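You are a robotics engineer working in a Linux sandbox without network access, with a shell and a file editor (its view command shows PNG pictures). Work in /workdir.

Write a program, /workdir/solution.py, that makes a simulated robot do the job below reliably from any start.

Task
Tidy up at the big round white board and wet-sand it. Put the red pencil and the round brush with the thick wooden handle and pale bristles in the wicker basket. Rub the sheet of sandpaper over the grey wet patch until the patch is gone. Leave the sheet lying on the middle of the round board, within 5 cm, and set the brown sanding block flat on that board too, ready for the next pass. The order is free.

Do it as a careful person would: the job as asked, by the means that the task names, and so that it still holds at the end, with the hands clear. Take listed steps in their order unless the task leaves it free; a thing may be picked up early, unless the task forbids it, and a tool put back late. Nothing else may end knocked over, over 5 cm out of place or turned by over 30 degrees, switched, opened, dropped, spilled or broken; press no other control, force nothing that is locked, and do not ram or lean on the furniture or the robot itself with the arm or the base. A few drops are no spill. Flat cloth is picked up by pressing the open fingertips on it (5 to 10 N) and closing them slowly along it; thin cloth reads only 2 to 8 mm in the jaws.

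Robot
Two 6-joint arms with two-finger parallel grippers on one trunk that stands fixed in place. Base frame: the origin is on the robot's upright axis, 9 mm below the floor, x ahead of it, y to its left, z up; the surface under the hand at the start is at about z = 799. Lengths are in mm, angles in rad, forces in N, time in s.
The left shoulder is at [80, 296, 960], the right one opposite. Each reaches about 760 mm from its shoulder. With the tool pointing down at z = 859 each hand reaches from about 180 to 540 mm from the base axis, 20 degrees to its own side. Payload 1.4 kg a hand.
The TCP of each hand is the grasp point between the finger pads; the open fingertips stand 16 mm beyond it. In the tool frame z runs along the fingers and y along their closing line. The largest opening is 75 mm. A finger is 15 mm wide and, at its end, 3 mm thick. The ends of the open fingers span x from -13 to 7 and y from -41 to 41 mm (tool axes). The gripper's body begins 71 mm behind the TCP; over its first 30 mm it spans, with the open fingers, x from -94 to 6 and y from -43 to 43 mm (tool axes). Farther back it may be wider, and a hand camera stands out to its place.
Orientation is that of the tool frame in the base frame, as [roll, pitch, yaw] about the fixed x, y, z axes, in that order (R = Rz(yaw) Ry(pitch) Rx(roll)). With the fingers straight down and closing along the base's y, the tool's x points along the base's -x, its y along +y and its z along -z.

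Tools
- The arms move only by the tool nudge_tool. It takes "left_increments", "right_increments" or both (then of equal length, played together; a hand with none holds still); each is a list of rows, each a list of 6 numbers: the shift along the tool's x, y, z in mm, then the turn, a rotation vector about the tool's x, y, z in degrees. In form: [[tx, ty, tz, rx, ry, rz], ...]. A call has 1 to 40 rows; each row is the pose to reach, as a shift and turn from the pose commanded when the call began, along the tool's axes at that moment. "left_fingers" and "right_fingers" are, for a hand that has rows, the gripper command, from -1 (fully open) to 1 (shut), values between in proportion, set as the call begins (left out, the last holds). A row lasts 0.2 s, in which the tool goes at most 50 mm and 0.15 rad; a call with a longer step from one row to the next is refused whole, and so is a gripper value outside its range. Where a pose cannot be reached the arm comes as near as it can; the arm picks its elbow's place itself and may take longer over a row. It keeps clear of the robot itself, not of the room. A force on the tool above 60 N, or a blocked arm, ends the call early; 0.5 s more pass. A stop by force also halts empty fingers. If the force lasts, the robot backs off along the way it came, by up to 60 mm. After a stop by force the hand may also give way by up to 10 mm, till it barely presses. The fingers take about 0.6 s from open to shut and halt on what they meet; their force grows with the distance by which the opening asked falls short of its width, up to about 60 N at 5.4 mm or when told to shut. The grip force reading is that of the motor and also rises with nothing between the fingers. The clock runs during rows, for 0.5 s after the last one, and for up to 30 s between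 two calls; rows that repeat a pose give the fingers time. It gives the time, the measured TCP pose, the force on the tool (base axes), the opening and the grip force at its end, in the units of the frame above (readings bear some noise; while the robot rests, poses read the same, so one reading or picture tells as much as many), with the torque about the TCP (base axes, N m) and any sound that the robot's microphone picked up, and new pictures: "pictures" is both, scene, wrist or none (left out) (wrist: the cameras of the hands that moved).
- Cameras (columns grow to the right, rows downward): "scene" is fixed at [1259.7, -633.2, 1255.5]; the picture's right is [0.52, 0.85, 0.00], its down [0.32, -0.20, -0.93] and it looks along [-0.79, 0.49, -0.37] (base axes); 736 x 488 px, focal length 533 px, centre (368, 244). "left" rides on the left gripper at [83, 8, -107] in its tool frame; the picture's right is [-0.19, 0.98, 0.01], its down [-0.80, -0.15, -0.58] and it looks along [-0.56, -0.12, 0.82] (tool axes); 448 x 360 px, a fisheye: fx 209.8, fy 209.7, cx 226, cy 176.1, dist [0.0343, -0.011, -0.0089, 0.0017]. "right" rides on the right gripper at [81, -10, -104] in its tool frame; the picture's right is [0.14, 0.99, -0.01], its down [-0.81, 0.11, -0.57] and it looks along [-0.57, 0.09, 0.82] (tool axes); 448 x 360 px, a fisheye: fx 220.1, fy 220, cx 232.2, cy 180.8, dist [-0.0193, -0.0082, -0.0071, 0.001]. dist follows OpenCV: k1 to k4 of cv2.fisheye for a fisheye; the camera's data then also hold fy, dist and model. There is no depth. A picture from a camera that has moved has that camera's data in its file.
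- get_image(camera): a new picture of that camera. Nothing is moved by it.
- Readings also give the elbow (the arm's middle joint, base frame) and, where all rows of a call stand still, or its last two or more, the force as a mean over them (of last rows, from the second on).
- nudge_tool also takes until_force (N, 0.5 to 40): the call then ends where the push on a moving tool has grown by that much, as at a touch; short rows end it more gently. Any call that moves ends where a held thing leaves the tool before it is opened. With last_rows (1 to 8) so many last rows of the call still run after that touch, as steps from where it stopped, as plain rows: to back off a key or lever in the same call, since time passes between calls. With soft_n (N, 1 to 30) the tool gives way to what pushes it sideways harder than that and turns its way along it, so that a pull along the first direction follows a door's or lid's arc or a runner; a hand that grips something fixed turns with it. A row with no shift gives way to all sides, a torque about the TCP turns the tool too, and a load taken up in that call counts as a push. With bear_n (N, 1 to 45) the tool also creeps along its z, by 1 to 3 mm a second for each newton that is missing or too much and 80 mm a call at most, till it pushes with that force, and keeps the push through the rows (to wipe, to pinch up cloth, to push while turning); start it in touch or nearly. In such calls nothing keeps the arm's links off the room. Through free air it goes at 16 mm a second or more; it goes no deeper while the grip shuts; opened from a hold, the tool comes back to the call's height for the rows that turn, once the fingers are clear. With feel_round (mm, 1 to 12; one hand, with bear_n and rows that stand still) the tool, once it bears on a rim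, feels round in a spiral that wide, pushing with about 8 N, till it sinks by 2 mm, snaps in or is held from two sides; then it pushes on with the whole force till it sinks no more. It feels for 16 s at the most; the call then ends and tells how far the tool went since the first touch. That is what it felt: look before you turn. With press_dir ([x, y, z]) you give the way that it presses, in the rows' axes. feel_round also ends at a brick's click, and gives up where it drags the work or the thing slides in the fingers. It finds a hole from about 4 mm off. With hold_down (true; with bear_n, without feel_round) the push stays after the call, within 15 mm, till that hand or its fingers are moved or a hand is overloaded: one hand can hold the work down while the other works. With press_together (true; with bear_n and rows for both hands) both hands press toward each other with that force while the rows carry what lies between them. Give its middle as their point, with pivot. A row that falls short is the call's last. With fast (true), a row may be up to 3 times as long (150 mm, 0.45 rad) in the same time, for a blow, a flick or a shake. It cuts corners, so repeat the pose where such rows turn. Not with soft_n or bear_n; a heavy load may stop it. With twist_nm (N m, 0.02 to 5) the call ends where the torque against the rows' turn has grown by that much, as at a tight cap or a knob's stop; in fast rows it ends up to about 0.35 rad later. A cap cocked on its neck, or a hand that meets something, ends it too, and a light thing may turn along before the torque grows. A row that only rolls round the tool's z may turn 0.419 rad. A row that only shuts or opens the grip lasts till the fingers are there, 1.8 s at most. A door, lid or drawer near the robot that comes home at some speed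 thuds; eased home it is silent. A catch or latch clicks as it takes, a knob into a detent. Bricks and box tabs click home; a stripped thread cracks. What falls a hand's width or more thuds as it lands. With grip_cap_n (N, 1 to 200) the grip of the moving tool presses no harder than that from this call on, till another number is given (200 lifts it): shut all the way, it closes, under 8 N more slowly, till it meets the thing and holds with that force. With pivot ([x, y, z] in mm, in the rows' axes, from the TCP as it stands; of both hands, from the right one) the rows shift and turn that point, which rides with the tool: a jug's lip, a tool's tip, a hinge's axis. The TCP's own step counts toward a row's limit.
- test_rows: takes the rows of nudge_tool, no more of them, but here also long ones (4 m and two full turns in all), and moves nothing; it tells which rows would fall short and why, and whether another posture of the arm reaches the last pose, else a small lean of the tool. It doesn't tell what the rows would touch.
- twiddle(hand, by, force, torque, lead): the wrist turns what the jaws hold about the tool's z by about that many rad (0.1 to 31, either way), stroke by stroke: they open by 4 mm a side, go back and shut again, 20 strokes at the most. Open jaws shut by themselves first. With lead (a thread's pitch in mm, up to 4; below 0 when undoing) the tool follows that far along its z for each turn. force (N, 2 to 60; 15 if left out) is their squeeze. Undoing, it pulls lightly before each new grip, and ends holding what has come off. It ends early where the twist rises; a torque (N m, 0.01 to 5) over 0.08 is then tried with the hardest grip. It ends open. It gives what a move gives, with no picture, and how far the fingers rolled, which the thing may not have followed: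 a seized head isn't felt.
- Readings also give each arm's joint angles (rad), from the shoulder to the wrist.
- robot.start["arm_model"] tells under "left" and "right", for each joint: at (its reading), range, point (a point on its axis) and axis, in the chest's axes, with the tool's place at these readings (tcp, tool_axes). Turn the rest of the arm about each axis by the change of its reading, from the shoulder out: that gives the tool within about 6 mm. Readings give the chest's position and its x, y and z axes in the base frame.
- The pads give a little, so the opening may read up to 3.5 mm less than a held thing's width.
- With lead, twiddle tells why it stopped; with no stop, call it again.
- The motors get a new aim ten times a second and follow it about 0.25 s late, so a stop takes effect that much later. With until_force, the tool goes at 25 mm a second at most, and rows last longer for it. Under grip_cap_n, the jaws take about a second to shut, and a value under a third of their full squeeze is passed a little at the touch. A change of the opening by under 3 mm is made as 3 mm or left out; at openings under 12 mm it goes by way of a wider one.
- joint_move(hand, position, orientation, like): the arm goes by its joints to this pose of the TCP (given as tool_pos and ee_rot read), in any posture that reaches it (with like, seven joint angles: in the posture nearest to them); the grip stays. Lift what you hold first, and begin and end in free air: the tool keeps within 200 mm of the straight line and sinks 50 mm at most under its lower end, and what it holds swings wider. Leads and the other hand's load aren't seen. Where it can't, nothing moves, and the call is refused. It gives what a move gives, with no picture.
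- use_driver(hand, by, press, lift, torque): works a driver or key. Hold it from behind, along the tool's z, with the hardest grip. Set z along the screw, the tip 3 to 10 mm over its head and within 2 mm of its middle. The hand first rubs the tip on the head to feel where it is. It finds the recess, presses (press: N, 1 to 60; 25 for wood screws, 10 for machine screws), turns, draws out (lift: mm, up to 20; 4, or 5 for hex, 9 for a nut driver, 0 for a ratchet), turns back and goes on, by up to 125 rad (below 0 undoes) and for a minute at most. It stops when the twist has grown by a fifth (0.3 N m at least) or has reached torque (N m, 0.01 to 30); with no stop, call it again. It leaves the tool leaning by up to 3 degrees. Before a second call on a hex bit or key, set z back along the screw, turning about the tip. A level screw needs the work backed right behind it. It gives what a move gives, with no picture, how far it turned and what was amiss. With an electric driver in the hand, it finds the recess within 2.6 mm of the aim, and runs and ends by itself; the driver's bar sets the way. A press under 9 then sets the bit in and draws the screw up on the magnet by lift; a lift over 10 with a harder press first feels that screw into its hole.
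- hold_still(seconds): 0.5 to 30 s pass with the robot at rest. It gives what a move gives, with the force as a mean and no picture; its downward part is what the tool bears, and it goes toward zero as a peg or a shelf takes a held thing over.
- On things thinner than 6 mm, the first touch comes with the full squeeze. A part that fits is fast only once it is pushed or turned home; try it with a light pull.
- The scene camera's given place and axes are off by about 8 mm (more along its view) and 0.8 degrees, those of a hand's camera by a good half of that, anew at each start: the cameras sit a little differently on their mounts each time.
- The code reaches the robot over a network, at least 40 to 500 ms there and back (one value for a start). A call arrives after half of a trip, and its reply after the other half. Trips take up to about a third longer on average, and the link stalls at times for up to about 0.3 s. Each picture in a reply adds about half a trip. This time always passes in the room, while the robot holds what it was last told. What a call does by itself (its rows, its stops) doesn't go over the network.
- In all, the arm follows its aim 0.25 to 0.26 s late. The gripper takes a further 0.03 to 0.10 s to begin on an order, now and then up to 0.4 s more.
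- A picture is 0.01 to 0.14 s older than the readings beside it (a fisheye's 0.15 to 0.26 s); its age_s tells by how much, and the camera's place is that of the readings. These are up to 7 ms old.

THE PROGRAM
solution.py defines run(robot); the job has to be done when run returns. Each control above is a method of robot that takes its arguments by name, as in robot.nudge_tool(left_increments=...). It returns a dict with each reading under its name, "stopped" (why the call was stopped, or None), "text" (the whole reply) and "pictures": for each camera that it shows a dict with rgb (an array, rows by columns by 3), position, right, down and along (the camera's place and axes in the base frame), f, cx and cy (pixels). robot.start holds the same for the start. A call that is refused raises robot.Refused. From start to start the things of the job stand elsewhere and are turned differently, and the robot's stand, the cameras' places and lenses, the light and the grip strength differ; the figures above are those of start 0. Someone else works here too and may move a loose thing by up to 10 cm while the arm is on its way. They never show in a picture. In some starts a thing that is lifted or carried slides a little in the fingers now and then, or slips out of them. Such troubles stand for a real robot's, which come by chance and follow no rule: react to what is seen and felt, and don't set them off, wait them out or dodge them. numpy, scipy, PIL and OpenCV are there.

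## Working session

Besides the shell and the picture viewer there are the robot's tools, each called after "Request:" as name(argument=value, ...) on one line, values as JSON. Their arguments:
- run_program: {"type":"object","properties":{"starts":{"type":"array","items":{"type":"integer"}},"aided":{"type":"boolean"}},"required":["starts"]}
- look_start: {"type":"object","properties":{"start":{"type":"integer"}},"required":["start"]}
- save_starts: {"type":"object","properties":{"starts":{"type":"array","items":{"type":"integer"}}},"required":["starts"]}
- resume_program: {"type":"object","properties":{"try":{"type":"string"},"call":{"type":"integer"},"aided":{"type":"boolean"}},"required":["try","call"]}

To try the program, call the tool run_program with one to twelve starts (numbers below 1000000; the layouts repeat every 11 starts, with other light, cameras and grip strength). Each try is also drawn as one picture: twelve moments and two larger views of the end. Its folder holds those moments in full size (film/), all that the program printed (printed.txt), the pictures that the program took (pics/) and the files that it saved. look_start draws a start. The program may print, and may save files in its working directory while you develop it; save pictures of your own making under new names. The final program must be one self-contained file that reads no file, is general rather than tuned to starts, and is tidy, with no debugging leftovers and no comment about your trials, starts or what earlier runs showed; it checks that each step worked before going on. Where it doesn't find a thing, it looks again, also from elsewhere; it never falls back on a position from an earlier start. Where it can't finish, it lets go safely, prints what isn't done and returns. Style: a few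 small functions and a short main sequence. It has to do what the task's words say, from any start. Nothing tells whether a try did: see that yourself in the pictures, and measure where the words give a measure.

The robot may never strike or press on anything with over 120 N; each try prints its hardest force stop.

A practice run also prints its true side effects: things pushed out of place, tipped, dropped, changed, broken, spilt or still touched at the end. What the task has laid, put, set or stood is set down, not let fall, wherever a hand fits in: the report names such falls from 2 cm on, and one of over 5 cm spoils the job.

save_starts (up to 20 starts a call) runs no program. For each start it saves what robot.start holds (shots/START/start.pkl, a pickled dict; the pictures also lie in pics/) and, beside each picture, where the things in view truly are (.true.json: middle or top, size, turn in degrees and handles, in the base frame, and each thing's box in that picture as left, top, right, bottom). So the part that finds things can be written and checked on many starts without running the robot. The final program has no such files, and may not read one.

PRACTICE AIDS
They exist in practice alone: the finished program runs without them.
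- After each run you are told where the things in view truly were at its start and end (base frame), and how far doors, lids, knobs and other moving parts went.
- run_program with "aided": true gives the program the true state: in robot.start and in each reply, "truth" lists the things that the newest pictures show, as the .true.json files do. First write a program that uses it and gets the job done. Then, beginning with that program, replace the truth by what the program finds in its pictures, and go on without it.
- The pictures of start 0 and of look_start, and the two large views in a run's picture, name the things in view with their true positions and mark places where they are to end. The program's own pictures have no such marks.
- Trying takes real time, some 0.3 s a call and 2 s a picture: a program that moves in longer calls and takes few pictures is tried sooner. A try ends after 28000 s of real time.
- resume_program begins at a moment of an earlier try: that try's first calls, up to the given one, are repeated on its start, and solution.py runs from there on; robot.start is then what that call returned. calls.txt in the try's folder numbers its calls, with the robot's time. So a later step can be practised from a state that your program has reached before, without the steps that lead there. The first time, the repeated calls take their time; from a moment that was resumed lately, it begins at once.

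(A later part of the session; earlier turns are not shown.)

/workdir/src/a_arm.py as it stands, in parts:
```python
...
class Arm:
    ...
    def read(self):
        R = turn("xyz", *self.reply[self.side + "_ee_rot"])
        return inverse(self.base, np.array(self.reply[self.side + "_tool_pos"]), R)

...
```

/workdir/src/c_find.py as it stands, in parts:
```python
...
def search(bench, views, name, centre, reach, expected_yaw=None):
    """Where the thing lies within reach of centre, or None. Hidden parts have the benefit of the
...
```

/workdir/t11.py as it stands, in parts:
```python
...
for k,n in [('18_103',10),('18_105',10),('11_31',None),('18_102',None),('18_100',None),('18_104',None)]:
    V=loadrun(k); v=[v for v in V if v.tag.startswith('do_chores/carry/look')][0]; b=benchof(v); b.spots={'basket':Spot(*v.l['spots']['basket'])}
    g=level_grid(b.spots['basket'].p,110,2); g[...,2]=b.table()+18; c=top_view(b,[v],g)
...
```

```bash
cd /workdir && grep -v "fit_rim\|sweep\|lens_error" runs/038_start2016/out.txt | sed 's/do_chores\///; s/carry\///' | awk '/brush/{f=1} {print}' | grep -v "sink\|settle\|work_sheet" | cut -c1-210 | head -150
```

```text
  r clear_hands/rise t2 [ 397.5 -296.9 1022.6] e [ 0.8  0.3 -6.4] F [-3.0, 0.2, -3.9] w 75.0 
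  l clear_hands/rise t4 [ 496.   297.3 1023.3] e [-0.3 -0.7 -5.7] F [12.0, -0.6, 5.2] w 75.0 
  r survey/park t6 [ 289.6 -423.9 1048.4] e [ 1.4  0.8 -0.6] F [1.9, 0.3, 0.7] w 75.0 
  l survey/park t14 [ 288.3  425.6 1048.7] e [ 0.1  0.9 -0.3] F [4.3, 1.5, 2.6] w 75.0 
# find_board [ 448.1 -369.6  814.2]
# search basket v2 reach 700 fit 0.67 [346.6 124.5 834.2] 2 from centre [-101.6  494.1]
# search sheet v2 reach 520 fit 0.76 [ 337.1 -403.2  814.2] 94 from centre [ -60.3 -280.6]
# search pencil v2 reach 520 fit 0.81 [ 467.4 -209.4  818.2] 170 from centre [ 70.  -86.9]
# search brush v2 reach 520 fit 0.63 [544.7 -29.3 808.2] 276 from centre [147.4  93.2]
# search block v2 reach 520 fit 0.69 [262.4 -93.5 804.2] 0 from centre [-135.    29.1]
# search pencil v2 reach 70 fit 0.20 NONE
# search brush v2 reach 70 fit 0.17 NONE
# find_bottle Spot(p=array([623.1, 105.4, 904.2]), yaw=0.0, fit=0.0)
# find_patch Disc(p=array([ 377.8, -258.3,  814.2]), radius=30.145751953125)
  r fetch/home_in/travel t40 [ 467.1 -209.2  963.2] e [-0.2  0.2  3. ] F [-7.1, -1.6, -2.3] w 36.0 
  r fetch/home_in/look/snap t41 [ 467.1 -209.2  963.2] e [-0.2  0.2  3. ] F [-6.2, -0.8, -3.0] w 36.0 
# search pencil v7 reach 140 fit 0.85 [ 462.7 -209.8  818.2] 169 from centre [-4.7 -0.3]
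  r fetch/home_in t43 [ 461.8 -209.3  854.8] e [-0.9  0.4 -5.5] F [7.5, 1.1, 0.2] w 36.0 
  r fetch/home_in/look/snap t44 [ 461.8 -209.3  854.7] e [-1.   0.4 -5.6] F [5.7, 1.1, -0.5] w 36.0 
# search pencil v8 reach 140 fit 0.85 [ 462.4 -210.1  818.2] 169 from centre [-0.3 -0.3]
# home_in pencil right cost 0.0 [ 462.4 -210.1  830.2] zaxis [  0.  -0. -57.] pitch 0 draw None
  r fetch/pick/grip t52 [ 463.8 -210.2  836. ] e [ 2.9  1.9 15.8] F [4.5, 1.1, 5.4] w 5.9 
  r fetch/pick t54 [ 460.  -211.1  865.9] e [-2.4 -1.1 -9.5] F [-2.5, 0.3, -3.4] w 5.9 
  r deliver/travel t59 [348.9 121.7 940.9] e [ 1.1 -1.7  0.9] F [-6.2, -8.0, -1.9] w 5.9 
  r deliver/look/snap t60 [348.9 121.9 941.4] e [ 1.2 -1.5  1.4] F [-2.6, -4.1, -1.3] w 5.9 
# search basket v9 reach 140 fit 0.64 [338.5 120.4 834.2] 5 from centre [-8.1 -4.1]
  r deliver/set_down t62 [347.6 121.1 854.9] e [-0.1 -2.2 -5.2] F [2.6, 3.2, -0.1] w 5.9 
  r deliver/set_down/let_go t70 [348.4 123.6 838.7] e [0.8 1.1 4.5] F [-2.4, -2.4, 0.5] w 5.4 
  r deliver/set_down/let_go/grip t72 [347.6 122.4 834.8] e [ 0.  -0.1  0.6] F [-0.5, -0.7, -1.7] w 21.4 
  r deliver/set_down/let_go t74 [348.8 123.  879.1] e [1.3 0.4 4.9] F [3.4, 3.7, 0.5] w 21.4 
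  r deliver/set_down/let_go/rise t76 [343.1 114.  946.1] e [ 1.1 -0.2 -8.2] F [-1.7, -2.0, -2.7] w 21.4 
  r look/snap t76 [343.  114.1 946.3] e [ 1.1 -0.1 -8. ] F [1.9, 3.1, -0.7] w 21.4 
# search basket v10 reach 140 fit 0.65 [337.5 120.7 834.2] 6 from centre [-0.9  0.3]
# search pencil v10 reach 70 fit 0.85 [351.6 121.  807.2] 135 from centre [14.1  0.3]
  r fetch/home_in/travel t80 [533.1 -27.9 943.8] e [-0.1 -0.3  7. ] F [-4.5, -1.7, -0.7] w 64.0 
  r fetch/home_in/look/snap t81 [533.1 -27.8 943.8] e [-0.1 -0.2  7. ] F [-5.5, -1.8, -0.4] w 64.0 
# search brush v11 reach 140 fit 0.63 [542.2 -25.2 808.2] 268 from centre [-2.5  4.1]
  r fetch/home_in/travel t88 [519.4 -66.9 933.7] e [ 1.1 -2.  -3.2] F [1.2, -0.5, -0.4] w 64.0 
  r fetch/home_in/look/snap t89 [519.4 -66.9 933.8] e [ 1.1 -2.  -3.1] F [2.5, 0.5, 0.6] w 64.0 
# search brush v12 reach 140 fit 0.69 [541.6 -29.  808.2] 272 from centre [-0.7 -3.7]
  r fetch/home_in t91 [533.5 -60.5 876.5] e [ 1.3 -1.1  7.9] F [-0.3, -0.4, 0.9] w 64.0 
  r fetch/home_in/look/snap t92 [533.6 -60.4 876.5] e [ 1.4 -1.   7.9] F [-1.5, -0.3, 1.2] w 64.0 
# search brush v13 reach 140 fit 0.64 [542.3 -34.6 808.2] 273 from centre [ 0.8 -5.6]
# home_in brush right cost 2.6 [541.8 -26.8 808.9] zaxis [  8.8  15.2 -54.2] pitch 15 draw None
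  r fetch/pick/grip t107 [540.5 -24.4 814.1] e [ 3.   1.3 17.3] F [-0.4, 0.5, 2.6] w 23.5 
  r fetch/pick t109 [539.4 -25.7 859.2] e [5.4 1.5 5.4] F [1.4, 0.3, 0.6] w 0.0 ['stopped in row 5 (right hand): the held thing left the tool; the commanded pose is now the measured one']
  r clear_hands/rise t110 [ 492.7  -53.9 1024.7] e [ 1.  -1.  -4.3] F [-9.6, -6.0, -5.6] w 0.0 
  r survey/park t115 [ 291.  -424.3 1047.9] e [ 2.8  0.4 -1.1] F [0.0, 0.7, -0.4] w 0.0 
  l survey/park t124 [ 291.4  426.5 1047.7] e [ 3.2  1.8 -1.3] F [3.8, 1.2, 3.8] w 75.0 
# find_board [ 447.6 -369.5  816.1]
# search basket v16 reach 700 fit 0.69 [343.3 121.7 836.1] 3 from centre [-104.4  491.2]
# search sheet v16 reach 520 fit 0.76 [ 336.4 -403.   816.1] 94 from centre [ -59.1 -279.1]
# search pencil v16 reach 520 fit 0.34 NONE
# search brush v16 reach 520 fit 0.61 [608.8 -30.2 810.1] 281 from centre [213.3  93.7]
# search block v16 reach 520 fit 0.66 [262.6 -94.9 806.1] 0 from centre [-132.8   29.1]
# search pencil v16 reach 70 fit 0.56 [377.6  95.5 809.1] 138 from centre [ 34.4 -26.2]
# search brush v16 reach 70 fit 0.16 NONE
# find_bottle Spot(p=array([617.6, 105.5, 906.1]), yaw=0.0, fit=0.0)
# find_patch Disc(p=array([ 375.3, -257. ,  816.1]), radius=31.661483764648438)
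  r fetch/home_in/travel t153 [544.2 -25.9 940.6] e [-4.   2.6  3.8] F [-5.2, -2.0, 0.1] w 63.6 
  r fetch/home_in/look/snap t154 [544.2 -25.9 940.6] e [-4.   2.6  3.8] F [-3.8, -1.8, -1.3] w 63.6 
# search brush v21 reach 140 fit 0.65 [603.1 -24.4 810.1] 279 from centre [-5.7  5.9]
  r fetch/home_in t156 [571.  -20.  877.7] e [-1.9  1.   5. ] F [-11.9, -6.8, 0.1] w 63.6 
  r fetch/home_in/look/snap t157 [571.1 -20.1 878. ] e [-1.8  0.9  5.3] F [-6.1, -2.2, -0.1] w 63.6 
# search brush v22 reach 140 fit 0.64 [605.5 -21.2 810.1] 278 from centre [2.4 3.2]
# home_in brush right cost 4.9 [603.4 -13.4 812.1] zaxis [ 23.8   3.5 -51.7] pitch 0 draw None
  r fetch/pick/grip t170 [607.8  -9.4 827.1] e [ 6.2  5.8 18.2] F [-4.2, -2.9, 3.0] w 23.0 
  r fetch/pick t172 [590.4 -16.2 824.9] e [  8.1   0.4 -32.1] F [-1.0, -0.8, 0.5] w 0.0 ['stopped in row 3 (right hand): the held thing left the tool; the commanded pose is now the measured one']
  r clear_hands/rise t175 [ 527.6  -49.  1020. ] e [ 0.7  1.2 -9.1] F [-1.1, 0.0, -2.1] w 0.0 
  r survey/park t178 [ 292.5 -425.2 1048.7] e [ 4.3 -0.6 -0.2] F [3.8, -2.0, 4.0] w 0.0 
  l survey/park t188 [ 291.   426.6 1046.5] e [ 2.9  1.9 -2.4] F [3.4, 1.1, 3.1] w 75.0 
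# find_board [ 448.5 -370.4  813.4]
# search basket v25 reach 700 fit 0.71 [342.5 122.7 833.4] 4 from centre [-105.9  493.1]
# search sheet v25 reach 520 fit 0.75 [ 337.1 -403.9  813.4] 93 from centre [ -58.4 -280. ]
# search pencil v25 reach 520 fit 0.34 NONE
# search brush v25 reach 520 fit 0.58 [646.3  -8.7 807.4] 298 from centre [250.8 115.2]
# search block v25 reach 520 fit 0.70 [264.6 -94.8 803.4] 0 from centre [-130.9   29.1]
# search pencil v25 reach 70 fit 0.69 [359.1 122.7 806.4] 135 from centre [16.6  0. ]
# search brush v25 reach 70 fit 0.21 NONE
# find_bottle Spot(p=array([618.5, 109.6, 903.4]), yaw=0.0, fit=0.0)
# find_patch Disc(p=array([ 376.5, -258.4,  813.4]), radius=31.82789421081543)
  r fetch/home_in/travel t214 [557.2 -31.1 932.5] e [-4.6  1.   2.9] F [-5.4, -2.2, -1.0] w 63.8 
  r fetch/home_in/look/snap t215 [557.2 -31.1 932.5] e [-4.6  1.   2.9] F [-5.2, -2.3, -0.6] w 63.8 
# search brush v30 reach 140 fit 0.63 [642.7 -12.5 807.4] 298 from centre [-3.6 -3.8]
  r fetch/home_in t217 [595.6 -25.1 875. ] e [-3.4  0.4  3.7] F [-7.3, -3.3, -0.2] w 63.8 
  r fetch/home_in/look/snap t218 [597.  -23.8 876. ] e [-2.   1.6  4.8] F [-5.2, -1.6, 1.4] w 63.8 
# search brush v31 reach 140 fit 0.63 [644.5 -11.6 807.4] 299 from centre [1.8 0.9]
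# home_in brush right cost 6.7 [638.   -5.2 811.2] zaxis [ 33.    6.7 -46. ] pitch 10 draw None
  r fetch/pick/grip t232 [639.2  -4.9 832.1] e [ 6.7  4.7 21.6] F [-2.6, -1.9, 2.3] w 0.0 
  r fetch/pick/let_go t233 [634.9  -6.2 827.7] e [0.4 1.3 4.9] F [-2.9, -2.3, 0.0] w 0.0 
  r fetch/pick/let_go/grip t236 [635.   -6.1 827.9] e [0.5 1.4 5.1] F [-1.7, -0.7, -0.4] w 15.9 
  r fetch/pick/let_go t237 [631.6  -8.6 848.8] e [ -2.8  -1.1 -14.2] F [-0.4, -0.5, -2.8] w 15.9 
  r fetch/pick/let_go/rise t239 [626.5 -11.5 937.3] e [ 1.   0.5 -5.6] F [10.4, 4.5, 1.5] w 15.9 
  r clear_hands/rise t241 [ 615.9  -16.4 1021.3] e [ 2.1  1.6 -7.7] F [6.8, 3.0, 1.4] w 15.9 
  r survey/park/rise t243 [ 616.1  -16.5 1021.1] e [ 2.3  1.5 -7.9] F [3.3, 1.7, 0.0] w 15.9 
  r survey/park t247 [ 290.8 -426.  1049.6] e [ 2.6 -1.4  0.7] F [1.2, -0.3, 0.5] w 15.9 
  l survey/park t256 [ 290.5  427.3 1045.6] e [ 2.4  2.6 -3.5] F [0.1, -1.5, -1.8] w 75.0 
# find_board [ 448.  -369.7  813.9]
# search basket v34 reach 700 fit 0.67 [346.4 124.3 833.9] -2 from centre [-101.6  494.1]
# search sheet v34 reach 520 fit 0.76 [ 336.9 -403.3  813.9] 94 from centre [ -60.3 -280.6]
# search pencil v34 reach 520 fit 0.35 NONE
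# search brush v34 reach 520 fit 0.36 NONE
# search block v34 reach 520 fit 0.69 [262.2 -93.6 803.9] 0 from centre [-135.    29.1]
# search pencil v34 reach 70 fit 0.61 [359.5 123.4 806.9] 141 from centre [13.1 -0.9]
# search brush v34 reach 70 fit 0.24 NONE
# find_bottle Spot(p=array([628. , 120.3, 903.9]), yaw=0.0, fit=0.0)
# find_patch Disc(p=array([ 375.9, -257.9,  813.9]), radius=32.17732620239258)
  r survey/park t282 [ 289.4 -425.9 1048.8] e [ 1.2 -1.2 -0.2] F [3.7, 0.0, 1.7] w 75.0 
  l survey/park t291 [ 293.1  428.1 1046.9] e [ 4.9  3.4 -2.2] F [4.0, 1.3, 2.6] w 75.0 
# find_board [ 447.8 -369.6  816.9]
# search basket v41 reach 700 fit 0.71 [342.4 122.  836.9] -3 from centre [-105.3  491.6]
# search sheet v41 reach 520 fit 0.76 [ 336.7 -403.2  816.9] 94 from centre [ -58.4 -279.4]
# search pencil v41 reach 520 fit 0.34 NONE
# search brush v41 reach 520 fit 0.49 [693.2  54.5 810.9] -1 from centre [298.1 178.2]
# search block v41 reach 520 fit 0.66 [263.8 -94.4 806.9] 180 from centre [-131.2   29.4]
# search pencil v41 reach 70 fit 0.56 [376.8  95.4 809.9] 139 from centre [ 34.4 -26.6]
# search brush v41 reach 70 fit 0.17 NONE
# find_bottle Spot(p=array([622.8, 120.4, 906.9]), yaw=0.0, fit=0.0)
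# find_patch Disc(p=array([ 375.9, -257.3,  816.9]), radius=31.592409133911133)
# search sheet v46 reach 140 fit 0.76 [ 337.9 -404.4  816.9] 93 from centre [ 1.2 -1.2]
# search sheet v47 reach 140 fit 0.71 [ 340.1 -406.   816.9] 93 from centre [ 2.2 -1.6]
# search sheet v48 reach 140 fit 0.63 [ 353.4 -356.6  816.9] 101 from centre [-0.6 -2.2]
# search sheet v49 reach 140 fit 0.64 [ 373.2 -303.6  816.9] 109 from centre [2.8 0.6]
# search sheet v50 reach 140 fit 0.70 [ 384.1 -256.5  816.9] 119 from centre [ 0.9 -1.3]
# search sheet v51 reach 140 fit 0.51 [ 349.1 -231.4  816.9] 101 from centre [2.8 2.2]
# search sheet v52 reach 140 fit 0.72 [ 363.4 -290.5  816.9] 95 from centre [-4.7  0.3]
# search sheet v53 reach 140 fit 0.55 [ 349.2 -226.4  816.9] 96 from centre [-19.4  -7.2]
# search sheet v54 reach 140 fit 0.61 [ 347.3 -228.6  816.9] 96 from centre [-1.9 -2.2]
# search sheet v55 reach 140 fit 0.57 [ 349.5 -227.4  816.9] 95 from centre [2.2 1.2]
# search sheet v56 reach 140 fit 0.73 [ 370.8 -289.   816.9] 87 from centre [-22.8   3.1]
# search sheet v57 reach 140 fit 0.79 [ 368.6 -288.   816.9] 87 from centre [-2.2  0.9]
# search sheet v58 reach 140 fit 0.75 [ 369.3 -288.3  816.9] 87 from centre [ 0.6 -0.3]
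# search sheet v59 reach 140 fit 0.55 [ 392.  -217.3  816.9] 92 from centre [ 2.5 -0.6]
# search sheet v60 reach 140 fit 0.72 [ 413.6 -280.4  816.9] 85 from centre [-0.3  0.6]
# search sheet v61 reach 140 fit 0.71 [ 412.  -229.5  816.9] 89 from centre [-1.9 -0.3]
# search sheet v62 reach 140 fit 0.72 [ 423.5 -244.3  816.9] 85 from centre [-0.3  0.3]
# search sheet v63 reach 140 fit 0.73 [ 408.7 -285.9  816.9] 82 from centre [-0.9  0.6]
# search sheet v64 reach 140 fit 0.71 [ 427.6 -331.   816.9] 80 from centre [-0.9  0. ]
# search sheet v65 reach 140 fit 0.71 [ 447.5 -368.4  816.9] 78 from centre [-2.8  0.3]
# search sheet v66 reach 140 fit 0.67 [ 449.4 -366.2  816.9] 78 from centre [1.9 2.2]
# find_patch None
  r fetch/home_in/travel t447 [ 263.9 -108.7  947.5] e [ 0.1 -2.1  1.3] F [-2.2, -2.3, -1.2] w 75.0 
  r fetch/home_in/look/snap t448 [ 263.9 -108.7  947.5] e [ 0.1 -2.1  1.3] F [-2.6, -3.1, -1.2] w 75.0 
# search block v67 reach 140 fit 0.71 [265.1 -92.2 806.9] -1 from centre [1.2 2.2]
  r fetch/home_in t450 [266.5 -97.3 866.2] e [ 1.6 -0.2  3.7] F [-1.6, -2.1, 1.1] w 75.0 
  r fetch/home_in/look/snap t451 [266.6 -97.3 866.2] e [ 1.7 -0.2  3.7] F [-0.6, -0.9, 0.9] w 75.0 
# search block v68 reach 140 fit 0.72 [264.2 -90.7 806.9] 179 from centre [-0.9  1.6]
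# home_in block right cost 0.4 [264.1 -91.5 816.5] zaxis [  0.1   5.  -56.8] pitch 0 draw None
  r fetch/pick/grip t461 [264.  -91.7 817.4] e [2.3 1.2 4.3] F [0.5, -0.5, 3.3] w 62.1 
  r fetch/pick t463 [260.7 -96.4 857.2] e [-3.5 -1.1 -4.3] F [0.1, 0.6, -3.0] w 62.0 
```

View /workdir/runs/038_start2016/film.png

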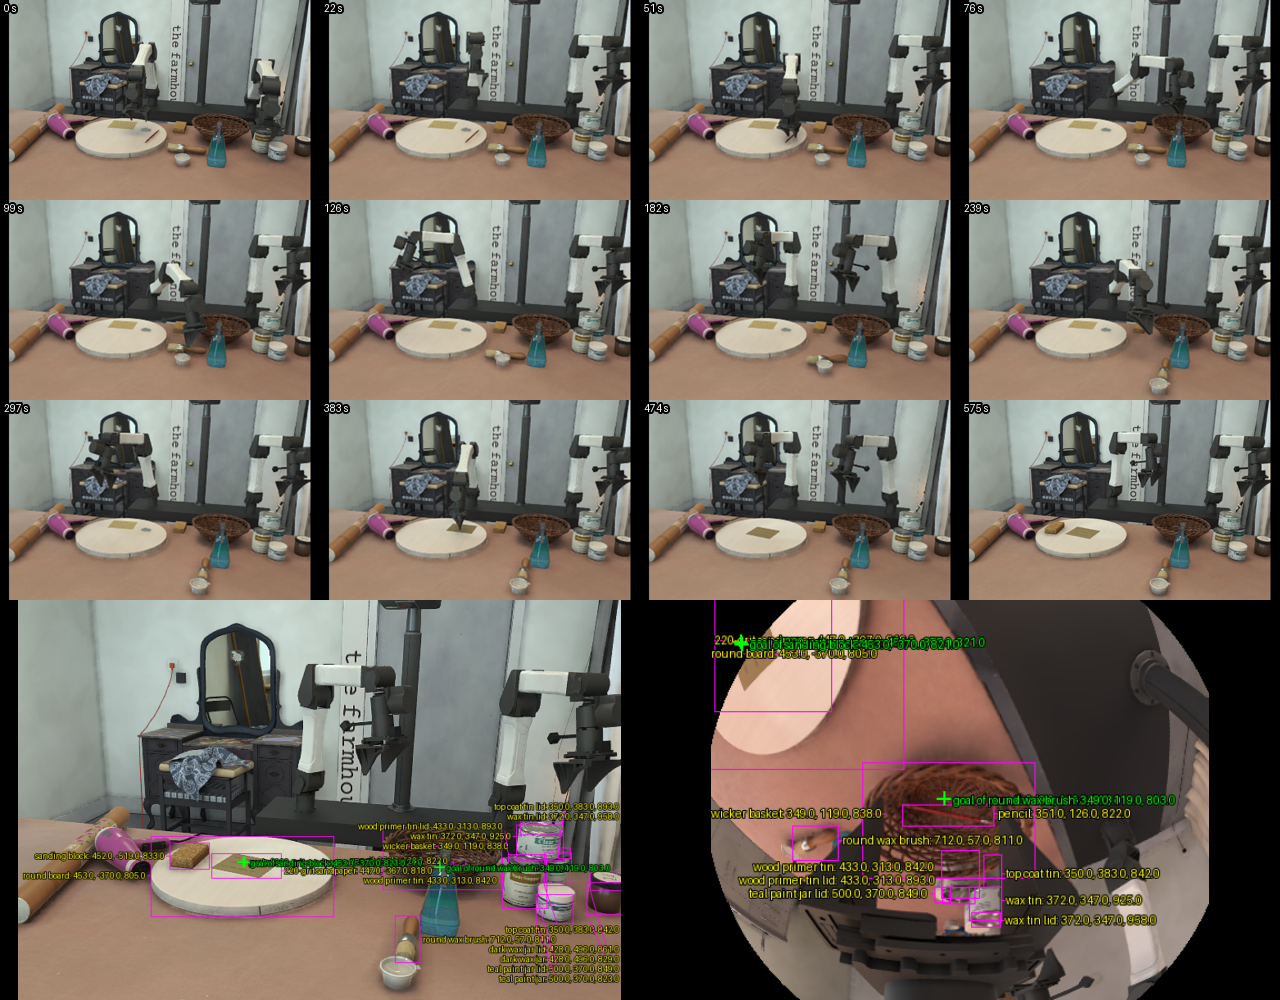

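```bash
cd /workdir && cat > t71.py <<'EOF'
import glob,re,sys,numpy as np
num=lambda s:[float(x) for x in re.findall(r'-?\d+\.?\d*',s)]
rows=[]
for d in sorted(glob.glob('runs/0*_start*')):
    if int(d[5:8])<int(sys.argv[1]): continue
    try: L=open(d+'/out.txt').read().split('\n')
    except: continue
    for i,l in enumerate(L):
        if l.startswith('# home_in '+sys.argv[2]) and 'draw None' in l:
            br=re.findall(r'\[([^\]]*)\]',l); p=num(br[0]); z=np.array(num(br[1])); pitch=num(l.split('pitch')[1])[0]
            s=[x for x in L[:i] if x.startswith('# search '+sys.argv[2])][-1]; sp=num(re.findall(r'\[([^\]]*)\]',s)[0]); yaw=np.radians(num(s.split(']')[1])[0])
            u=np.array([np.cos(yaw),np.sin(yaw)]); slide=(np.array(p[:2])-sp[:2])@u; roll=np.degrees(np.arctan2(abs(z[0]*u[1]-z[1]*u[0]),-z[2]))
            out='ok'; g=None; W=[]
            for m in L[i+1:]:
                if 'pick/grip' in m: g=m
                if g and m.startswith('  '):
                    W.append(num(m.split(' w ')[1])[0])
                if 'left the tool' in m: out='LEFT '+m.split()[1].split('/')[-1]+' '+re.search(r'row \d+',m).group(0); break
                if 'pick/let_go' in m: out='NOFIRM'; break
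                if 'set_down/let_go' in m: break
                if 'clear_hands' in m: out='other'; break
            if g:
                b=re.findall(r'\[([^\]]*)\]',g); gp=np.array(num(b[0])); e=gp-p
                print('%-14s %s roll %2.0f pitch %3.0f slide %3.0f dz %5.1f across %5.1f e_z %4.1f w %4.1f %4.1f %4.1f %s'%(d[5:],l.split()[3][0],roll,pitch,slide,e[2],(e[0]*u[1]-e[1]*u[0])*np.sign(z[0]*u[1]-z[1]*u[0]),num(b[1])[2],W[0],W[min(1,len(W)-1)],W[-1],out))
EOF
python3 t71.py 29 brush | sort -k4 -n
```

```text
029_start140   r roll  0 pitch   5 slide -14 dz   6.2 across  -3.4 e_z 16.2 w 25.8 25.8 25.8 ok
029_start142   r roll  0 pitch  25 slide -44 dz  11.6 across   0.4 e_z 16.1 w 23.6 23.6 23.4 ok
030_start151   r roll  0 pitch   5 slide -14 dz   4.6 across  -3.9 e_z 14.6 w 25.9 25.9 25.9 ok
030_start155   r roll  0 pitch  10 slide -14 dz   6.2 across   3.0 e_z 21.2 w 26.2 26.0 26.0 ok
030_start157   r roll  0 pitch -15 slide -14 dz   2.9 across   3.7 e_z 17.7 w 35.4  0.0  0.0 LEFT pick row 6
031_start162   r roll  0 pitch   5 slide -14 dz   6.0 across   5.9 e_z 15.9 w 25.5 25.5 25.5 ok
032_start173   r roll  0 pitch   0 slide  -8 dz   6.4 across  -0.0 e_z 16.4 w 25.4 25.4 25.4 ok
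032_start175   r roll  0 pitch  20 slide -40 dz  16.2 across  -2.5 e_z 15.6 w 26.5 26.3 26.3 ok
038_start2021  r roll  0 pitch   0 slide  -8 dz   6.3 across  -0.0 e_z 16.2 w 25.8 25.8 25.8 ok
029_start144   r roll  5 pitch  10 slide -14 dz   4.0 across  -9.0 e_z 17.7 w 27.0 27.0 27.0 ok
030_start154   r roll  5 pitch  35 slide  28 dz   9.4 across  -1.9 e_z 13.0 w 36.7 36.7 36.7 ok
031_start166   r roll  5 pitch  10 slide -14 dz   7.3 across -10.9 e_z 16.1 w 25.3 25.3 25.3 ok
031_start168   r roll  5 pitch -10 slide -14 dz   5.6 across -10.8 e_z 14.2 w 35.7 35.7 35.7 ok
032_start164   r roll  5 pitch  15 slide -41 dz   9.3 across -13.8 e_z 18.4 w 28.2 28.2 28.2 ok
032_start177   r roll  5 pitch  10 slide  -8 dz   7.2 across  -6.4 e_z 15.9 w 25.7 25.7 25.6 ok
038_start2014  r roll  5 pitch  10 slide  -8 dz   6.2 across  -3.8 e_z 14.9 w 25.2 25.2 25.2 ok
029_start146   r roll 10 pitch   5 slide  28 dz   7.4 across  -6.5 e_z 14.5 w 36.5 36.5 36.5 ok
029_start148   r roll 10 pitch  25 slide -45 dz   6.3 across  -2.0 e_z 13.5 w 27.9 27.9 25.5 ok
030_start153   r roll 10 pitch  10 slide -45 dz  12.9 across   0.5 e_z 14.5 w 26.9 26.9 26.9 ok
030_start157   r roll 10 pitch   5 slide  28 dz   5.1 across  -3.6 e_z 12.2 w 36.5 36.5 36.5 ok
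030_start159   r roll 10 pitch  25 slide -45 dz   4.9 across  -2.2 e_z 17.2 w 28.9 28.9 28.9 ok
031_start164   r roll 10 pitch  35 slide -45 dz  16.4 across  -3.2 e_z 13.2 w 27.2 27.2 26.9 ok
032_start176   r roll 10 pitch  35 slide  30 dz   6.5 across  -6.7 e_z 13.5 w 36.6 36.6 36.6 ok
032_start179   r roll 10 pitch  15 slide  -8 dz   5.8 across  -7.4 e_z 12.9 w 25.4 25.4 25.4 ok
032_start181   r roll 10 pitch  25 slide -41 dz   7.0 across  -1.3 e_z 14.2 w 29.6 29.6  0.0 LEFT travel row 7
038_start2012  r roll 10 pitch  10 slide -41 dz  10.3 across -10.0 e_z 17.5 w 28.7 28.7 28.7 ok
038_start2016  r roll 10 pitch  15 slide  -8 dz   5.2 across  -1.2 e_z 17.3 w 23.5  0.0  0.0 LEFT pick row 5
038_start2018  r roll 10 pitch  25 slide -41 dz   4.6 across  -0.7 e_z 11.9 w 29.5 29.4  0.0 LEFT travel row 5
038_start2013  l roll 15 pitch   5 slide  -8 dz   8.4 across  -2.8 e_z 19.3 w 26.6 26.6 26.3 ok
029_start141   l roll 20 pitch   5 slide -14 dz   5.8 across   2.0 e_z 15.2 w 26.0 26.0 26.0 ok
029_start147   r roll 20 pitch  10 slide -14 dz  10.1 across  -1.8 e_z 14.7 w 28.9 20.6  0.0 LEFT travel row 1
029_start150   r roll 20 pitch  10 slide  28 dz   8.5 across   0.2 e_z 18.3 w 36.0 36.0 36.0 ok
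030_start152   l roll 20 pitch  10 slide -45 dz   3.8 across   4.6 e_z 18.1 w 32.8 32.8 32.8 ok
030_start158   r roll 20 pitch  15 slide -15 dz  12.2 across  -2.3 e_z 16.8 w 36.9 36.9 36.9 ok
030_start161   r roll 20 pitch  10 slide  28 dz   9.5 across   0.5 e_z 14.4 w 36.3 36.3 36.3 ok
031_start163   l roll 20 pitch   0 slide -14 dz   6.8 across   0.5 e_z 11.1 w 27.1 27.1 27.1 ok
031_start169   r roll 20 pitch  10 slide -14 dz  12.0 across  -4.7 e_z 11.5 w 36.3 36.3 36.3 ok
031_start170   r roll 20 pitch  40 slide -47 dz   5.9 across -11.9 e_z 25.6 w 25.3 25.3 25.2 ok
032_start174   l roll 20 pitch  -5 slide  -8 dz   0.8 across   0.8 e_z 10.2 w 25.7 25.4 25.4 ok
032_start180   r roll 20 pitch  10 slide  -8 dz   9.9 across  -0.1 e_z 14.4 w 36.1 36.1 36.1 ok
034_start2006  r roll 20 pitch  10 slide  -8 dz  11.1 across   1.6 e_z 15.8 w 32.6 32.5 32.5 ok
034_start2009  l roll 20 pitch   5 slide  30 dz  17.2 across   1.6 e_z 16.6 w 35.7 35.7 35.7 ok
034_start2009  r roll 20 pitch  10 slide  30 dz   3.3 across  -2.2 e_z  7.8 w  0.0  0.0  0.0 NOFIRM
038_start2006  r roll 20 pitch  10 slide  -8 dz  11.1 across  -1.5 e_z 20.9 w 22.7 22.7 22.7 ok
038_start2017  r roll 20 pitch  10 slide  -8 dz   8.4 across  -4.4 e_z 18.0 w 33.0 33.0  0.0 LEFT travel row 7
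038_start2022  l roll 20 pitch   5 slide  -8 dz   6.0 across   5.8 e_z 15.5 w 23.4 23.4 23.4 ok
029_start143   l roll 25 pitch   0 slide  28 dz  11.9 across  -1.2 e_z  9.9 w 35.1 35.1 35.1 ok
029_start145   r roll 25 pitch  20 slide -46 dz  10.1 across  -2.3 e_z 13.0 w 26.9 26.9 26.5 ok
029_start147   r roll 25 pitch  10 slide -15 dz   6.9 across  -4.9 e_z  9.9 w 26.7 26.7 26.6 ok
029_start149   l roll 25 pitch  -5 slide  28 dz  13.1 across  -4.3 e_z 11.1 w 36.4 36.4 35.6 ok
030_start156   r roll 25 pitch  20 slide -46 dz   9.1 across  -3.3 e_z 12.1 w 27.5 27.5 27.3 ok
030_start160   r roll 25 pitch  15 slide -46 dz   9.0 across  -0.3 e_z 12.0 w 30.0 30.0 30.0 ok
031_start160   r roll 25 pitch  15 slide -46 dz  13.3 across   2.1 e_z 16.4 w 29.3 29.3 29.3 ok
031_start165   r roll 25 pitch  10 slide -13 dz   5.6 across   1.5 e_z  8.9 w 23.9 23.9 23.5 ok
031_start167   l roll 25 pitch  15 slide -13 dz   1.9 across  -0.1 e_z  9.9 w 24.9 24.9 24.9 ok
031_start171   r roll 25 pitch  15 slide -46 dz  13.0 across   0.7 e_z 16.1 w 29.6 29.5 28.9 ok
032_start172   r roll 25 pitch  15 slide  -7 dz  12.8 across  -0.4 e_z 16.2 w 23.5 23.5 23.5 ok
032_start178   l roll 25 pitch  15 slide  -7 dz  16.7 across  -2.2 e_z 14.7 w 24.9 24.9 24.9 ok
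032_start181   r roll 25 pitch  15 slide  -9 dz   6.2 across  -0.7 e_z  9.2 w 32.2 32.0 29.6 ok
038_start2015  l roll 25 pitch  10 slide  -7 dz   6.2 across   0.2 e_z 14.3 w 23.5 23.5 23.5 ok
038_start2016  r roll 25 pitch   0 slide  -8 dz  15.0 across   4.9 e_z 18.2 w 23.0  0.0  0.0 LEFT pick row 3
038_start2019  r roll 25 pitch  15 slide -42 dz   8.8 across  -0.2 e_z 11.8 w 29.3 29.3 29.3 ok
038_start2020  r roll 25 pitch  15 slide  -7 dz  12.3 across  -1.9 e_z 15.6 w 36.4 36.4 35.7 ok
034_start2009  l roll 30 pitch   5 slide  30 dz   9.3 across   6.5 e_z 16.1 w 36.0  0.0  0.0 LEFT pick row 6
038_start2017  r roll 30 pitch  15 slide  -9 dz  11.2 across  -2.4 e_z  8.1 w  0.0  0.0  0.0 NOFIRM
038_start2018  r roll 30 pitch  15 slide  -9 dz   8.2 across  -5.8 e_z 10.0 w 23.8 23.8 23.8 ok
038_start2016  r roll 35 pitch  10 slide  -9 dz  20.9 across   1.2 e_z 21.6 w  0.0  0.0  0.0 NOFIRM
038_start2017  r roll 40 pitch  15 slide -10 dz  18.1 across  -8.4 e_z 12.6 w 36.5 36.5 36.5 ok
```

```bash
cd /workdir && python3 t71.py 29 pencil | grep -v " ok"; python3 t71.py 29 block | grep -v " ok"; grep -v "fit_rim\|sweep\|lens_error" runs/038_start2017/out.txt | sed 's/do_chores\///; s/carry\///' | grep -v "sink\|settle\|work_sheet\|search sheet\|search block" | cut -c1-190 | head -120
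```

```text
038_start2006  r roll  5 pitch   0 slide   0 dz   1.0 across  -4.4 e_z 14.3 w 62.1  0.0  0.0 LEFT pick row 5
038_start2016  r roll  5 pitch   0 slide   0 dz   0.9 across  -0.2 e_z  4.3 w 62.1 62.0  0.0 LEFT travel row 4
  r clear_hands/rise t2 [ 398.1 -301.7 1024.9] e [ 0.3 -0.4 -4.1] F [2.8, -0.7, -0.8] w 74.9 
  l clear_hands/rise t4 [ 296.3  243.8 1026.7] e [-1.7  0.6 -2.3] F [-3.7, 1.3, -3.2] w 74.9 
  r survey/park/rise t6 [ 398.1 -301.9 1024.9] e [ 0.3 -0.6 -4.1] F [1.5, 0.5, -0.5] w 74.9 
  r survey/park t7 [ 289.8 -423.7 1047.4] e [ 1.5  1.1 -1.6] F [4.4, -0.8, 3.7] w 74.9 
  l survey/park t15 [ 288.9  424.5 1048.4] e [ 0.6 -0.1 -0.6] F [2.3, 0.1, 1.9] w 74.9 
# find_board [ 467.4 -355.3  813.9]
# search basket v2 reach 700 fit 0.70 [362.1 128.7 833.9] -4 from centre [-105.3  484.1]
# search pencil v2 reach 520 fit 0.83 [ 502.2 -188.6  817.9] 155 from centre [ 87.5 -75.3]
# search brush v2 reach 520 fit 0.60 [563.  -29.4 807.9] 77 from centre [148.3  83.8]
# search pencil v2 reach 70 fit 0.17 NONE
# search brush v2 reach 70 fit 0.14 NONE
# find_bottle Spot(p=array([647.4, 114.7, 903.9]), yaw=0.0, fit=0.0)
# find_patch Disc(p=array([ 401.3, -242.8,  813.9]), radius=31.272808074951172)
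  r fetch/home_in/travel t41 [ 504.2 -188.7  962.5] e [ 2.  -0.   2.7] F [-4.9, -0.8, -1.1] w 35.8 
  r fetch/home_in/look/snap t42 [ 504.2 -188.7  962.5] e [ 2.  -0.   2.7] F [-5.0, -0.4, -1.3] w 35.8 
# search pencil v7 reach 140 fit 0.81 [ 506.3 -193.   817.9] 155 from centre [ 4.1 -4.4]
  r fetch/home_in t44 [ 506.7 -189.3  866.4] e [0.4 3.8 6.6] F [6.0, 1.9, 3.0] w 35.8 
  r fetch/home_in/look/snap t45 [ 506.4 -189.   865.4] e [0.  4.  5.6] F [-0.1, 0.6, 0.8] w 35.8 
# search pencil v8 reach 140 fit 0.18 NONE
# home_in TROUBLE the pencil was not found
  r clear_hands/rise t47 [ 505.2 -191.4 1024. ] e [-0.3  1.4 -5. ] F [3.4, 0.4, 1.6] w 35.8 
  r survey/park t50 [ 289.9 -425.8 1048.7] e [ 1.6 -1.  -0.3] F [3.7, -0.9, 2.9] w 35.8 
  l survey/park t59 [ 292.8  427.1 1049.3] e [4.6 2.4 0.3] F [4.2, 0.4, 2.7] w 74.9 
# find_board [ 465.8 -353.6  814.5]
# search basket v11 reach 700 fit 0.75 [359.3 131.4 834.5] -7 from centre [-106.6  485. ]
# search pencil v11 reach 520 fit 0.82 [ 553.5 -244.2  818.5] 149 from centre [ 140.9 -133.1]
# search brush v11 reach 520 fit 0.55 [557.8 -43.9 808.5] 73 from centre [145.2  67.2]
# search pencil v11 reach 70 fit 0.17 NONE
# search brush v11 reach 70 fit 0.19 NONE
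# find_bottle Spot(p=array([645.8, 116.4, 904.5]), yaw=0.0, fit=0.0)
# find_patch Disc(p=array([ 398.1, -240.9,  814.5]), radius=32.314109802246094)
  r fetch/home_in/travel t85 [ 541.5 -236.   964.4] e [-1.3  1.7  3.8] F [-5.0, -1.3, -1.6] w 35.8 
  r fetch/home_in/look/snap t86 [ 541.5 -235.9  964.4] e [-1.3  1.8  3.8] F [-6.1, -0.1, -1.8] w 35.8 
# search pencil v16 reach 140 fit 0.83 [ 554.7 -247.   818.5] 150 from centre [ 1.2 -2.8]
  r fetch/home_in t88 [ 553.3 -242.4  866.3] e [0.4 3.5 4.8] F [3.7, 0.6, 2.0] w 35.8 
  r fetch/home_in/look/snap t89 [ 553.2 -242.4  866.2] e [0.4 3.5 4.7] F [1.1, 1.2, 1.7] w 35.8 
# search pencil v17 reach 140 fit 0.83 [ 558.2 -249.5  818.5] 149 from centre [ 3.4 -2.5]
# home_in pencil right cost 0.8 [ 556.2 -248.3  831.5] zaxis [  8.4  -5.2 -56.1] pitch 10 draw None
  r fetch/pick/grip t97 [ 556.1 -249.5  835.9] e [-0.4  1.8 14.3] F [4.6, 0.8, 5.2] w 6.4 
  r fetch/pick t98 [ 556.4 -249.4  881.6] e [ 0.1 -1.1  5.1] F [-11.9, -1.6, -2.8] w 6.4 
  r deliver/travel t104 [359.  127.6 939.7] e [ 0.3 -0.2  0. ] F [-0.2, -1.8, -0.1] w 6.4 
  r deliver/look/snap t105 [359.  127.5 939.7] e [ 0.3 -0.3  0. ] F [-1.2, -2.1, -1.5] w 6.4 
# search basket v18 reach 140 fit 0.64 [356.2 126.7 834.5] -4 from centre [-3.1 -4.7]
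  r deliver/set_down t108 [357.9 128.4 857.5] e [-0.9  0.7 -2.1] F [6.8, 10.2, 0.7] w 6.4 
  r deliver/set_down/let_go t114 [359.7 132.5 840.5] e [0.9 3.2 5.4] F [0.4, 0.0, 1.5] w 6.4 
  r deliver/set_down/let_go/grip t116 [358.8 131.7 839.9] e [0.  2.4 4.8] F [1.1, 1.5, 1.7] w 22.4 
  r deliver/set_down/let_go t118 [355.6 126.7 863.3] e [ -3.2  -2.7 -11.8] F [-0.8, -0.9, -2.0] w 22.4 
  r deliver/set_down/let_go/rise t120 [351.9 120.  943.6] e [ -1.2  -1.2 -11.6] F [-2.0, -3.8, -3.0] w 22.4 
  r look/snap t121 [352.  119.9 943.8] e [ -1.1  -1.3 -11.4] F [0.0, -0.9, -2.0] w 22.4 
# search basket v19 reach 140 fit 0.66 [357.1 127.7 834.5] 6 from centre [0.9 0.9]
# search pencil v19 reach 70 fit 0.73 [366.8 123.3 807.5] 138 from centre [ 9.7 -4.4]
  r fetch/home_in/travel t126 [519.  -50.5 937.1] e [-0.4  1.3  0. ] F [2.0, 1.4, 1.1] w 64.0 
  r fetch/home_in/look/snap t127 [519.  -50.5 937.1] e [-0.4  1.3  0. ] F [1.9, 2.1, 1.2] w 64.0 
# search brush v20 reach 140 fit 0.65 [561.4 -26.1 808.5] 77 from centre [ 3.6 17.9]
  r fetch/home_in t130 [538.  -29.7 874.7] e [ 0.6 -0.7  4. ] F [6.5, 4.8, 1.8] w 64.0 
  r fetch/home_in/look/snap t130 [537.5 -29.8 873.7] e [ 0.1 -0.8  2.9] F [2.2, 0.0, 1.1] w 64.0 
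# search brush v21 reach 140 fit 0.63 [565.4 -21.2 808.5] 78 from centre [4.  4.9]
# home_in brush right cost 2.3 [562.9 -29.3 810.8] zaxis [ 20.8   5.8 -52.7] pitch 10 draw None
  r fetch/pick/grip t144 [559.  -26.7 819.2] e [ 1.4  4.7 18. ] F [-0.7, 0.7, 3.6] w 33.0 
  r fetch/pick t146 [543.8 -31.4 839.3] e [ -2.9  -5.5 -16.7] F [0.3, -0.2, -2.8] w 33.0 
  r deliver/travel t148 [544.9 -26.5 963.6] e [ 194.8 -157.5   18.4] F [0.8, 0.9, 0.5] w 0.0 ['stopped in row 7 (right hand): the held thing left the tool; the commanded pose is now the meas
  r clear_hands/rise t150 [ 544.1  -28.2 1017.5] e [  1.7  -0.3 -11.7] F [10.2, 7.5, 4.0] w 0.0 
  r survey/park t155 [ 291.  -426.3 1048.8] e [ 2.8 -1.5 -0.1] F [0.5, 1.3, -1.0] w 0.0 
  l survey/park t164 [ 292.3  427.4 1046.7] e [ 4.1  2.8 -2.3] F [3.8, 0.1, 2.0] w 74.9 
# find_board [ 467.2 -355.7  812.9]
# search basket v24 reach 700 fit 0.72 [354.4 127.1 832.9] -5 from centre [-112.8  482.8]
# search pencil v24 reach 520 fit 0.34 NONE
# search brush v24 reach 520 fit 0.58 [634.9 -20.7 806.9] 95 from centre [224.1  93.7]
# search pencil v24 reach 70 fit 0.60 [366.9 119.9 805.9] 140 from centre [12.5 -7.2]
# search brush v24 reach 70 fit 0.23 NONE
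# find_bottle Spot(p=array([642.2, 119.3, 902.9]), yaw=0.0, fit=0.0)
# find_patch Disc(p=array([ 399.2, -243.4,  812.9]), radius=33.940277099609375)
  r fetch/home_in/travel t190 [562.2 -53.7 930.6] e [-3.7 -2.1 -0.2] F [-4.2, -1.1, 1.2] w 63.7 
  r fetch/home_in/look/snap t191 [562.3 -53.8 930.7] e [-3.6 -2.2 -0.1] F [-5.0, -2.6, -0.3] w 63.7 
# search brush v29 reach 140 fit 0.68 [635.5 -13.  806.9] 97 from centre [0.6 7.7]
  r fetch/home_in t193 [598.2 -28.3 871.9] e [-1.9 -1.8  1.3] F [-9.6, -5.6, 0.0] w 63.7 
  r fetch/home_in/look/snap t193 [598.4 -28.6 872.1] e [-1.7 -2.1  1.5] F [-6.6, -4.1, -0.5] w 63.7 
# search brush v30 reach 140 fit 0.65 [635.7  -6.9 806.9] 97 from centre [0.2 6.1]
# home_in brush right cost 6.0 [634.8 -16.2 810.6] zaxis [ 25.4  18.2 -47.7] pitch 15 draw None
  r fetch/pick/grip t206 [632.4 -16.4 821.8] e [3.1 1.5 8.1] F [-5.1, -1.7, 1.1] w 0.0 
  r fetch/pick/let_go t207 [629.6 -18.  816.6] e [1.8 0.4 3.2] F [-3.0, -2.1, 0.7] w 0.0 
  r fetch/pick/let_go/grip t208 [631.  -17.7 819.1] e [3.2 0.7 5.8] F [-4.6, -2.7, 0.3] w 16.0 
  r fetch/pick/let_go t210 [626.5 -20.  842.7] e [ -1.2  -1.6 -10.9] F [-3.7, -1.7, -0.4] w 16.0 
  r fetch/pick/let_go/rise t212 [618.9 -24.2 920. ] e [  0.3  -1.3 -13.6] F [-8.6, -4.5, -2.6] w 16.0 
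  r clear_hands/rise t214 [ 604.9  -31.9 1019. ] e [  2.2  -1.1 -10.1] F [9.3, 4.8, 2.3] w 16.0 
  r survey/park t218 [ 292.5 -424.9 1046.8] e [ 4.2 -0.  -2.2] F [3.0, -2.0, 2.4] w 16.0 
  l survey/park t228 [ 292.8  426.8 1047.8] e [ 4.6  2.2 -1.3] F [1.9, -0.1, 0.4] w 74.9 
# find_board [ 466.9 -355.1  813.8]
# search basket v33 reach 700 fit 0.73 [359.  129.6 833.8] 6 from centre [-107.8  484.7]
# search pencil v33 reach 520 fit 0.34 NONE
# search brush v33 reach 520 fit 0.62 [658.3 -23.5 807.8] 87 from centre [245.4  89.3]
# search pencil v33 reach 70 fit 0.64 [356.2 132.4 806.8] 137 from centre [-2.8  2.8]
# search brush v33 reach 70 fit 0.23 NONE
# find_bottle Spot(p=array([651.9, 124.9, 903.8]), yaw=0.0, fit=0.0)
# find_patch Disc(p=array([ 397.5, -241. ,  813.8]), radius=32.94123840332031)
  r fetch/home_in/travel t253 [568.2 -44.  929.5] e [-3.7 -0.7  0.1] F [-6.9, -4.1, -1.0] w 64.0 
  r fetch/home_in/look/snap t254 [568.1 -44.  929.6] e [-3.8 -0.7  0.2] F [-5.2, -3.6, -1.0] w 64.0 
# search brush v38 reach 140 fit 0.67 [671.5  -6.2 807.8] 91 from centre [13.1 17.2]
  r fetch/home_in t257 [615.2 -16.9 873.2] e [-2.5 -0.3  1.1] F [-8.6, -4.5, 0.1] w 64.0 
  r fetch/home_in/look/snap t258 [615.1 -16.8 873.4] e [-2.6 -0.2  1.3] F [-5.6, -3.6, 0.9] w 64.0 
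# search brush v39 reach 140 fit 0.65 [671.8   5.9 807.8] 93 from centre [ 0.3 12.1]
# home_in brush right cost 11.8 [668.8  -3.8 812. ] zaxis [ 34.5  16.8 -42.2] pitch 15 draw None
  r fetch/pick/grip t271 [660.3  -1.5 830.1] e [ 2.7  5.4 12.6] F [-6.6, -3.7, 1.9] w 36.5 
  r fetch/pick t272 [628.4 -10.6 837.7] e [ -2.5  -4.7 -19.5] F [11.9, 6.8, -3.3] w 36.5 
  r deliver/travel t278 [359.4 120.2 959.3] e [ 0.6 -3.  -2.3] F [-6.2, -10.0, -4.8] w 36.5 
  r deliver/look/snap t279 [359.5 120.2 959.5] e [ 0.7 -3.  -2.1] F [-2.6, -5.5, -2.8] w 36.5 
# search basket v40 reach 140 fit 0.58 [369.  128.6 833.8] 7 from centre [10.  -0.9]
  r deliver/set_down t281 [358.7 122.7 880.5] e [-0.1 -0.5 -1. ] F [6.4, 8.7, 1.0] w 36.5 
  r deliver/set_down/let_go t288 [365.4 130.6 863.1] e [3.9 2.4 5. ] F [6.3, 8.8, 2.7] w 36.5 
  r deliver/set_down/let_go/grip t290 [363.7 128.9 861.1] e [2.2 0.7 2.9] F [0.6, 1.6, 0.8] w 52.5 
  r deliver/set_down/let_go t292 [363.  126.  899.9] e [ 1.6 -2.4  1.7] F [-8.5, -12.1, -2.1] w 52.5 
  r deliver/set_down/let_go/rise t293 [357.9 119.1 968.1] e [  2.2  -1.1 -10.3] F [6.5, 9.5, 3.7] w 52.5 
  r look/snap t294 [357.8 119.1 968.4] e [  2.1  -1.1 -10. ] F [3.1, 6.0, 1.9] w 52.5 
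# search basket v41 reach 140 fit 0.62 [366.2 136.8 833.8] 5 from centre [-2.8  8.1]
# search brush v41 reach 70 fit 0.72 [369.9 138.2 821.8] 60 from centre [3.7 1.5]
# find_patch None
  r fetch/home_in/travel t400 [317.7 -82.  939.1] e [ 0.4 -1.4 -1.7] F [-3.3, -2.4, -2.6] w 74.6 
  r fetch/home_in/look/snap t401 [317.7 -82.  939.1] e [ 0.4 -1.4 -1.7] F [-3.8, -3.4, -2.1] w 74.6 
  r fetch/home_in t403 [321.1 -78.9 859.1] e [0.3 0.5 2.3] F [-4.5, -2.6, 1.5] w 74.6 
  r fetch/home_in/look/snap t404 [321.  -79.  858.9] e [0.2 0.4 2.1] F [-1.2, 0.2, 0.3] w 74.6 
```

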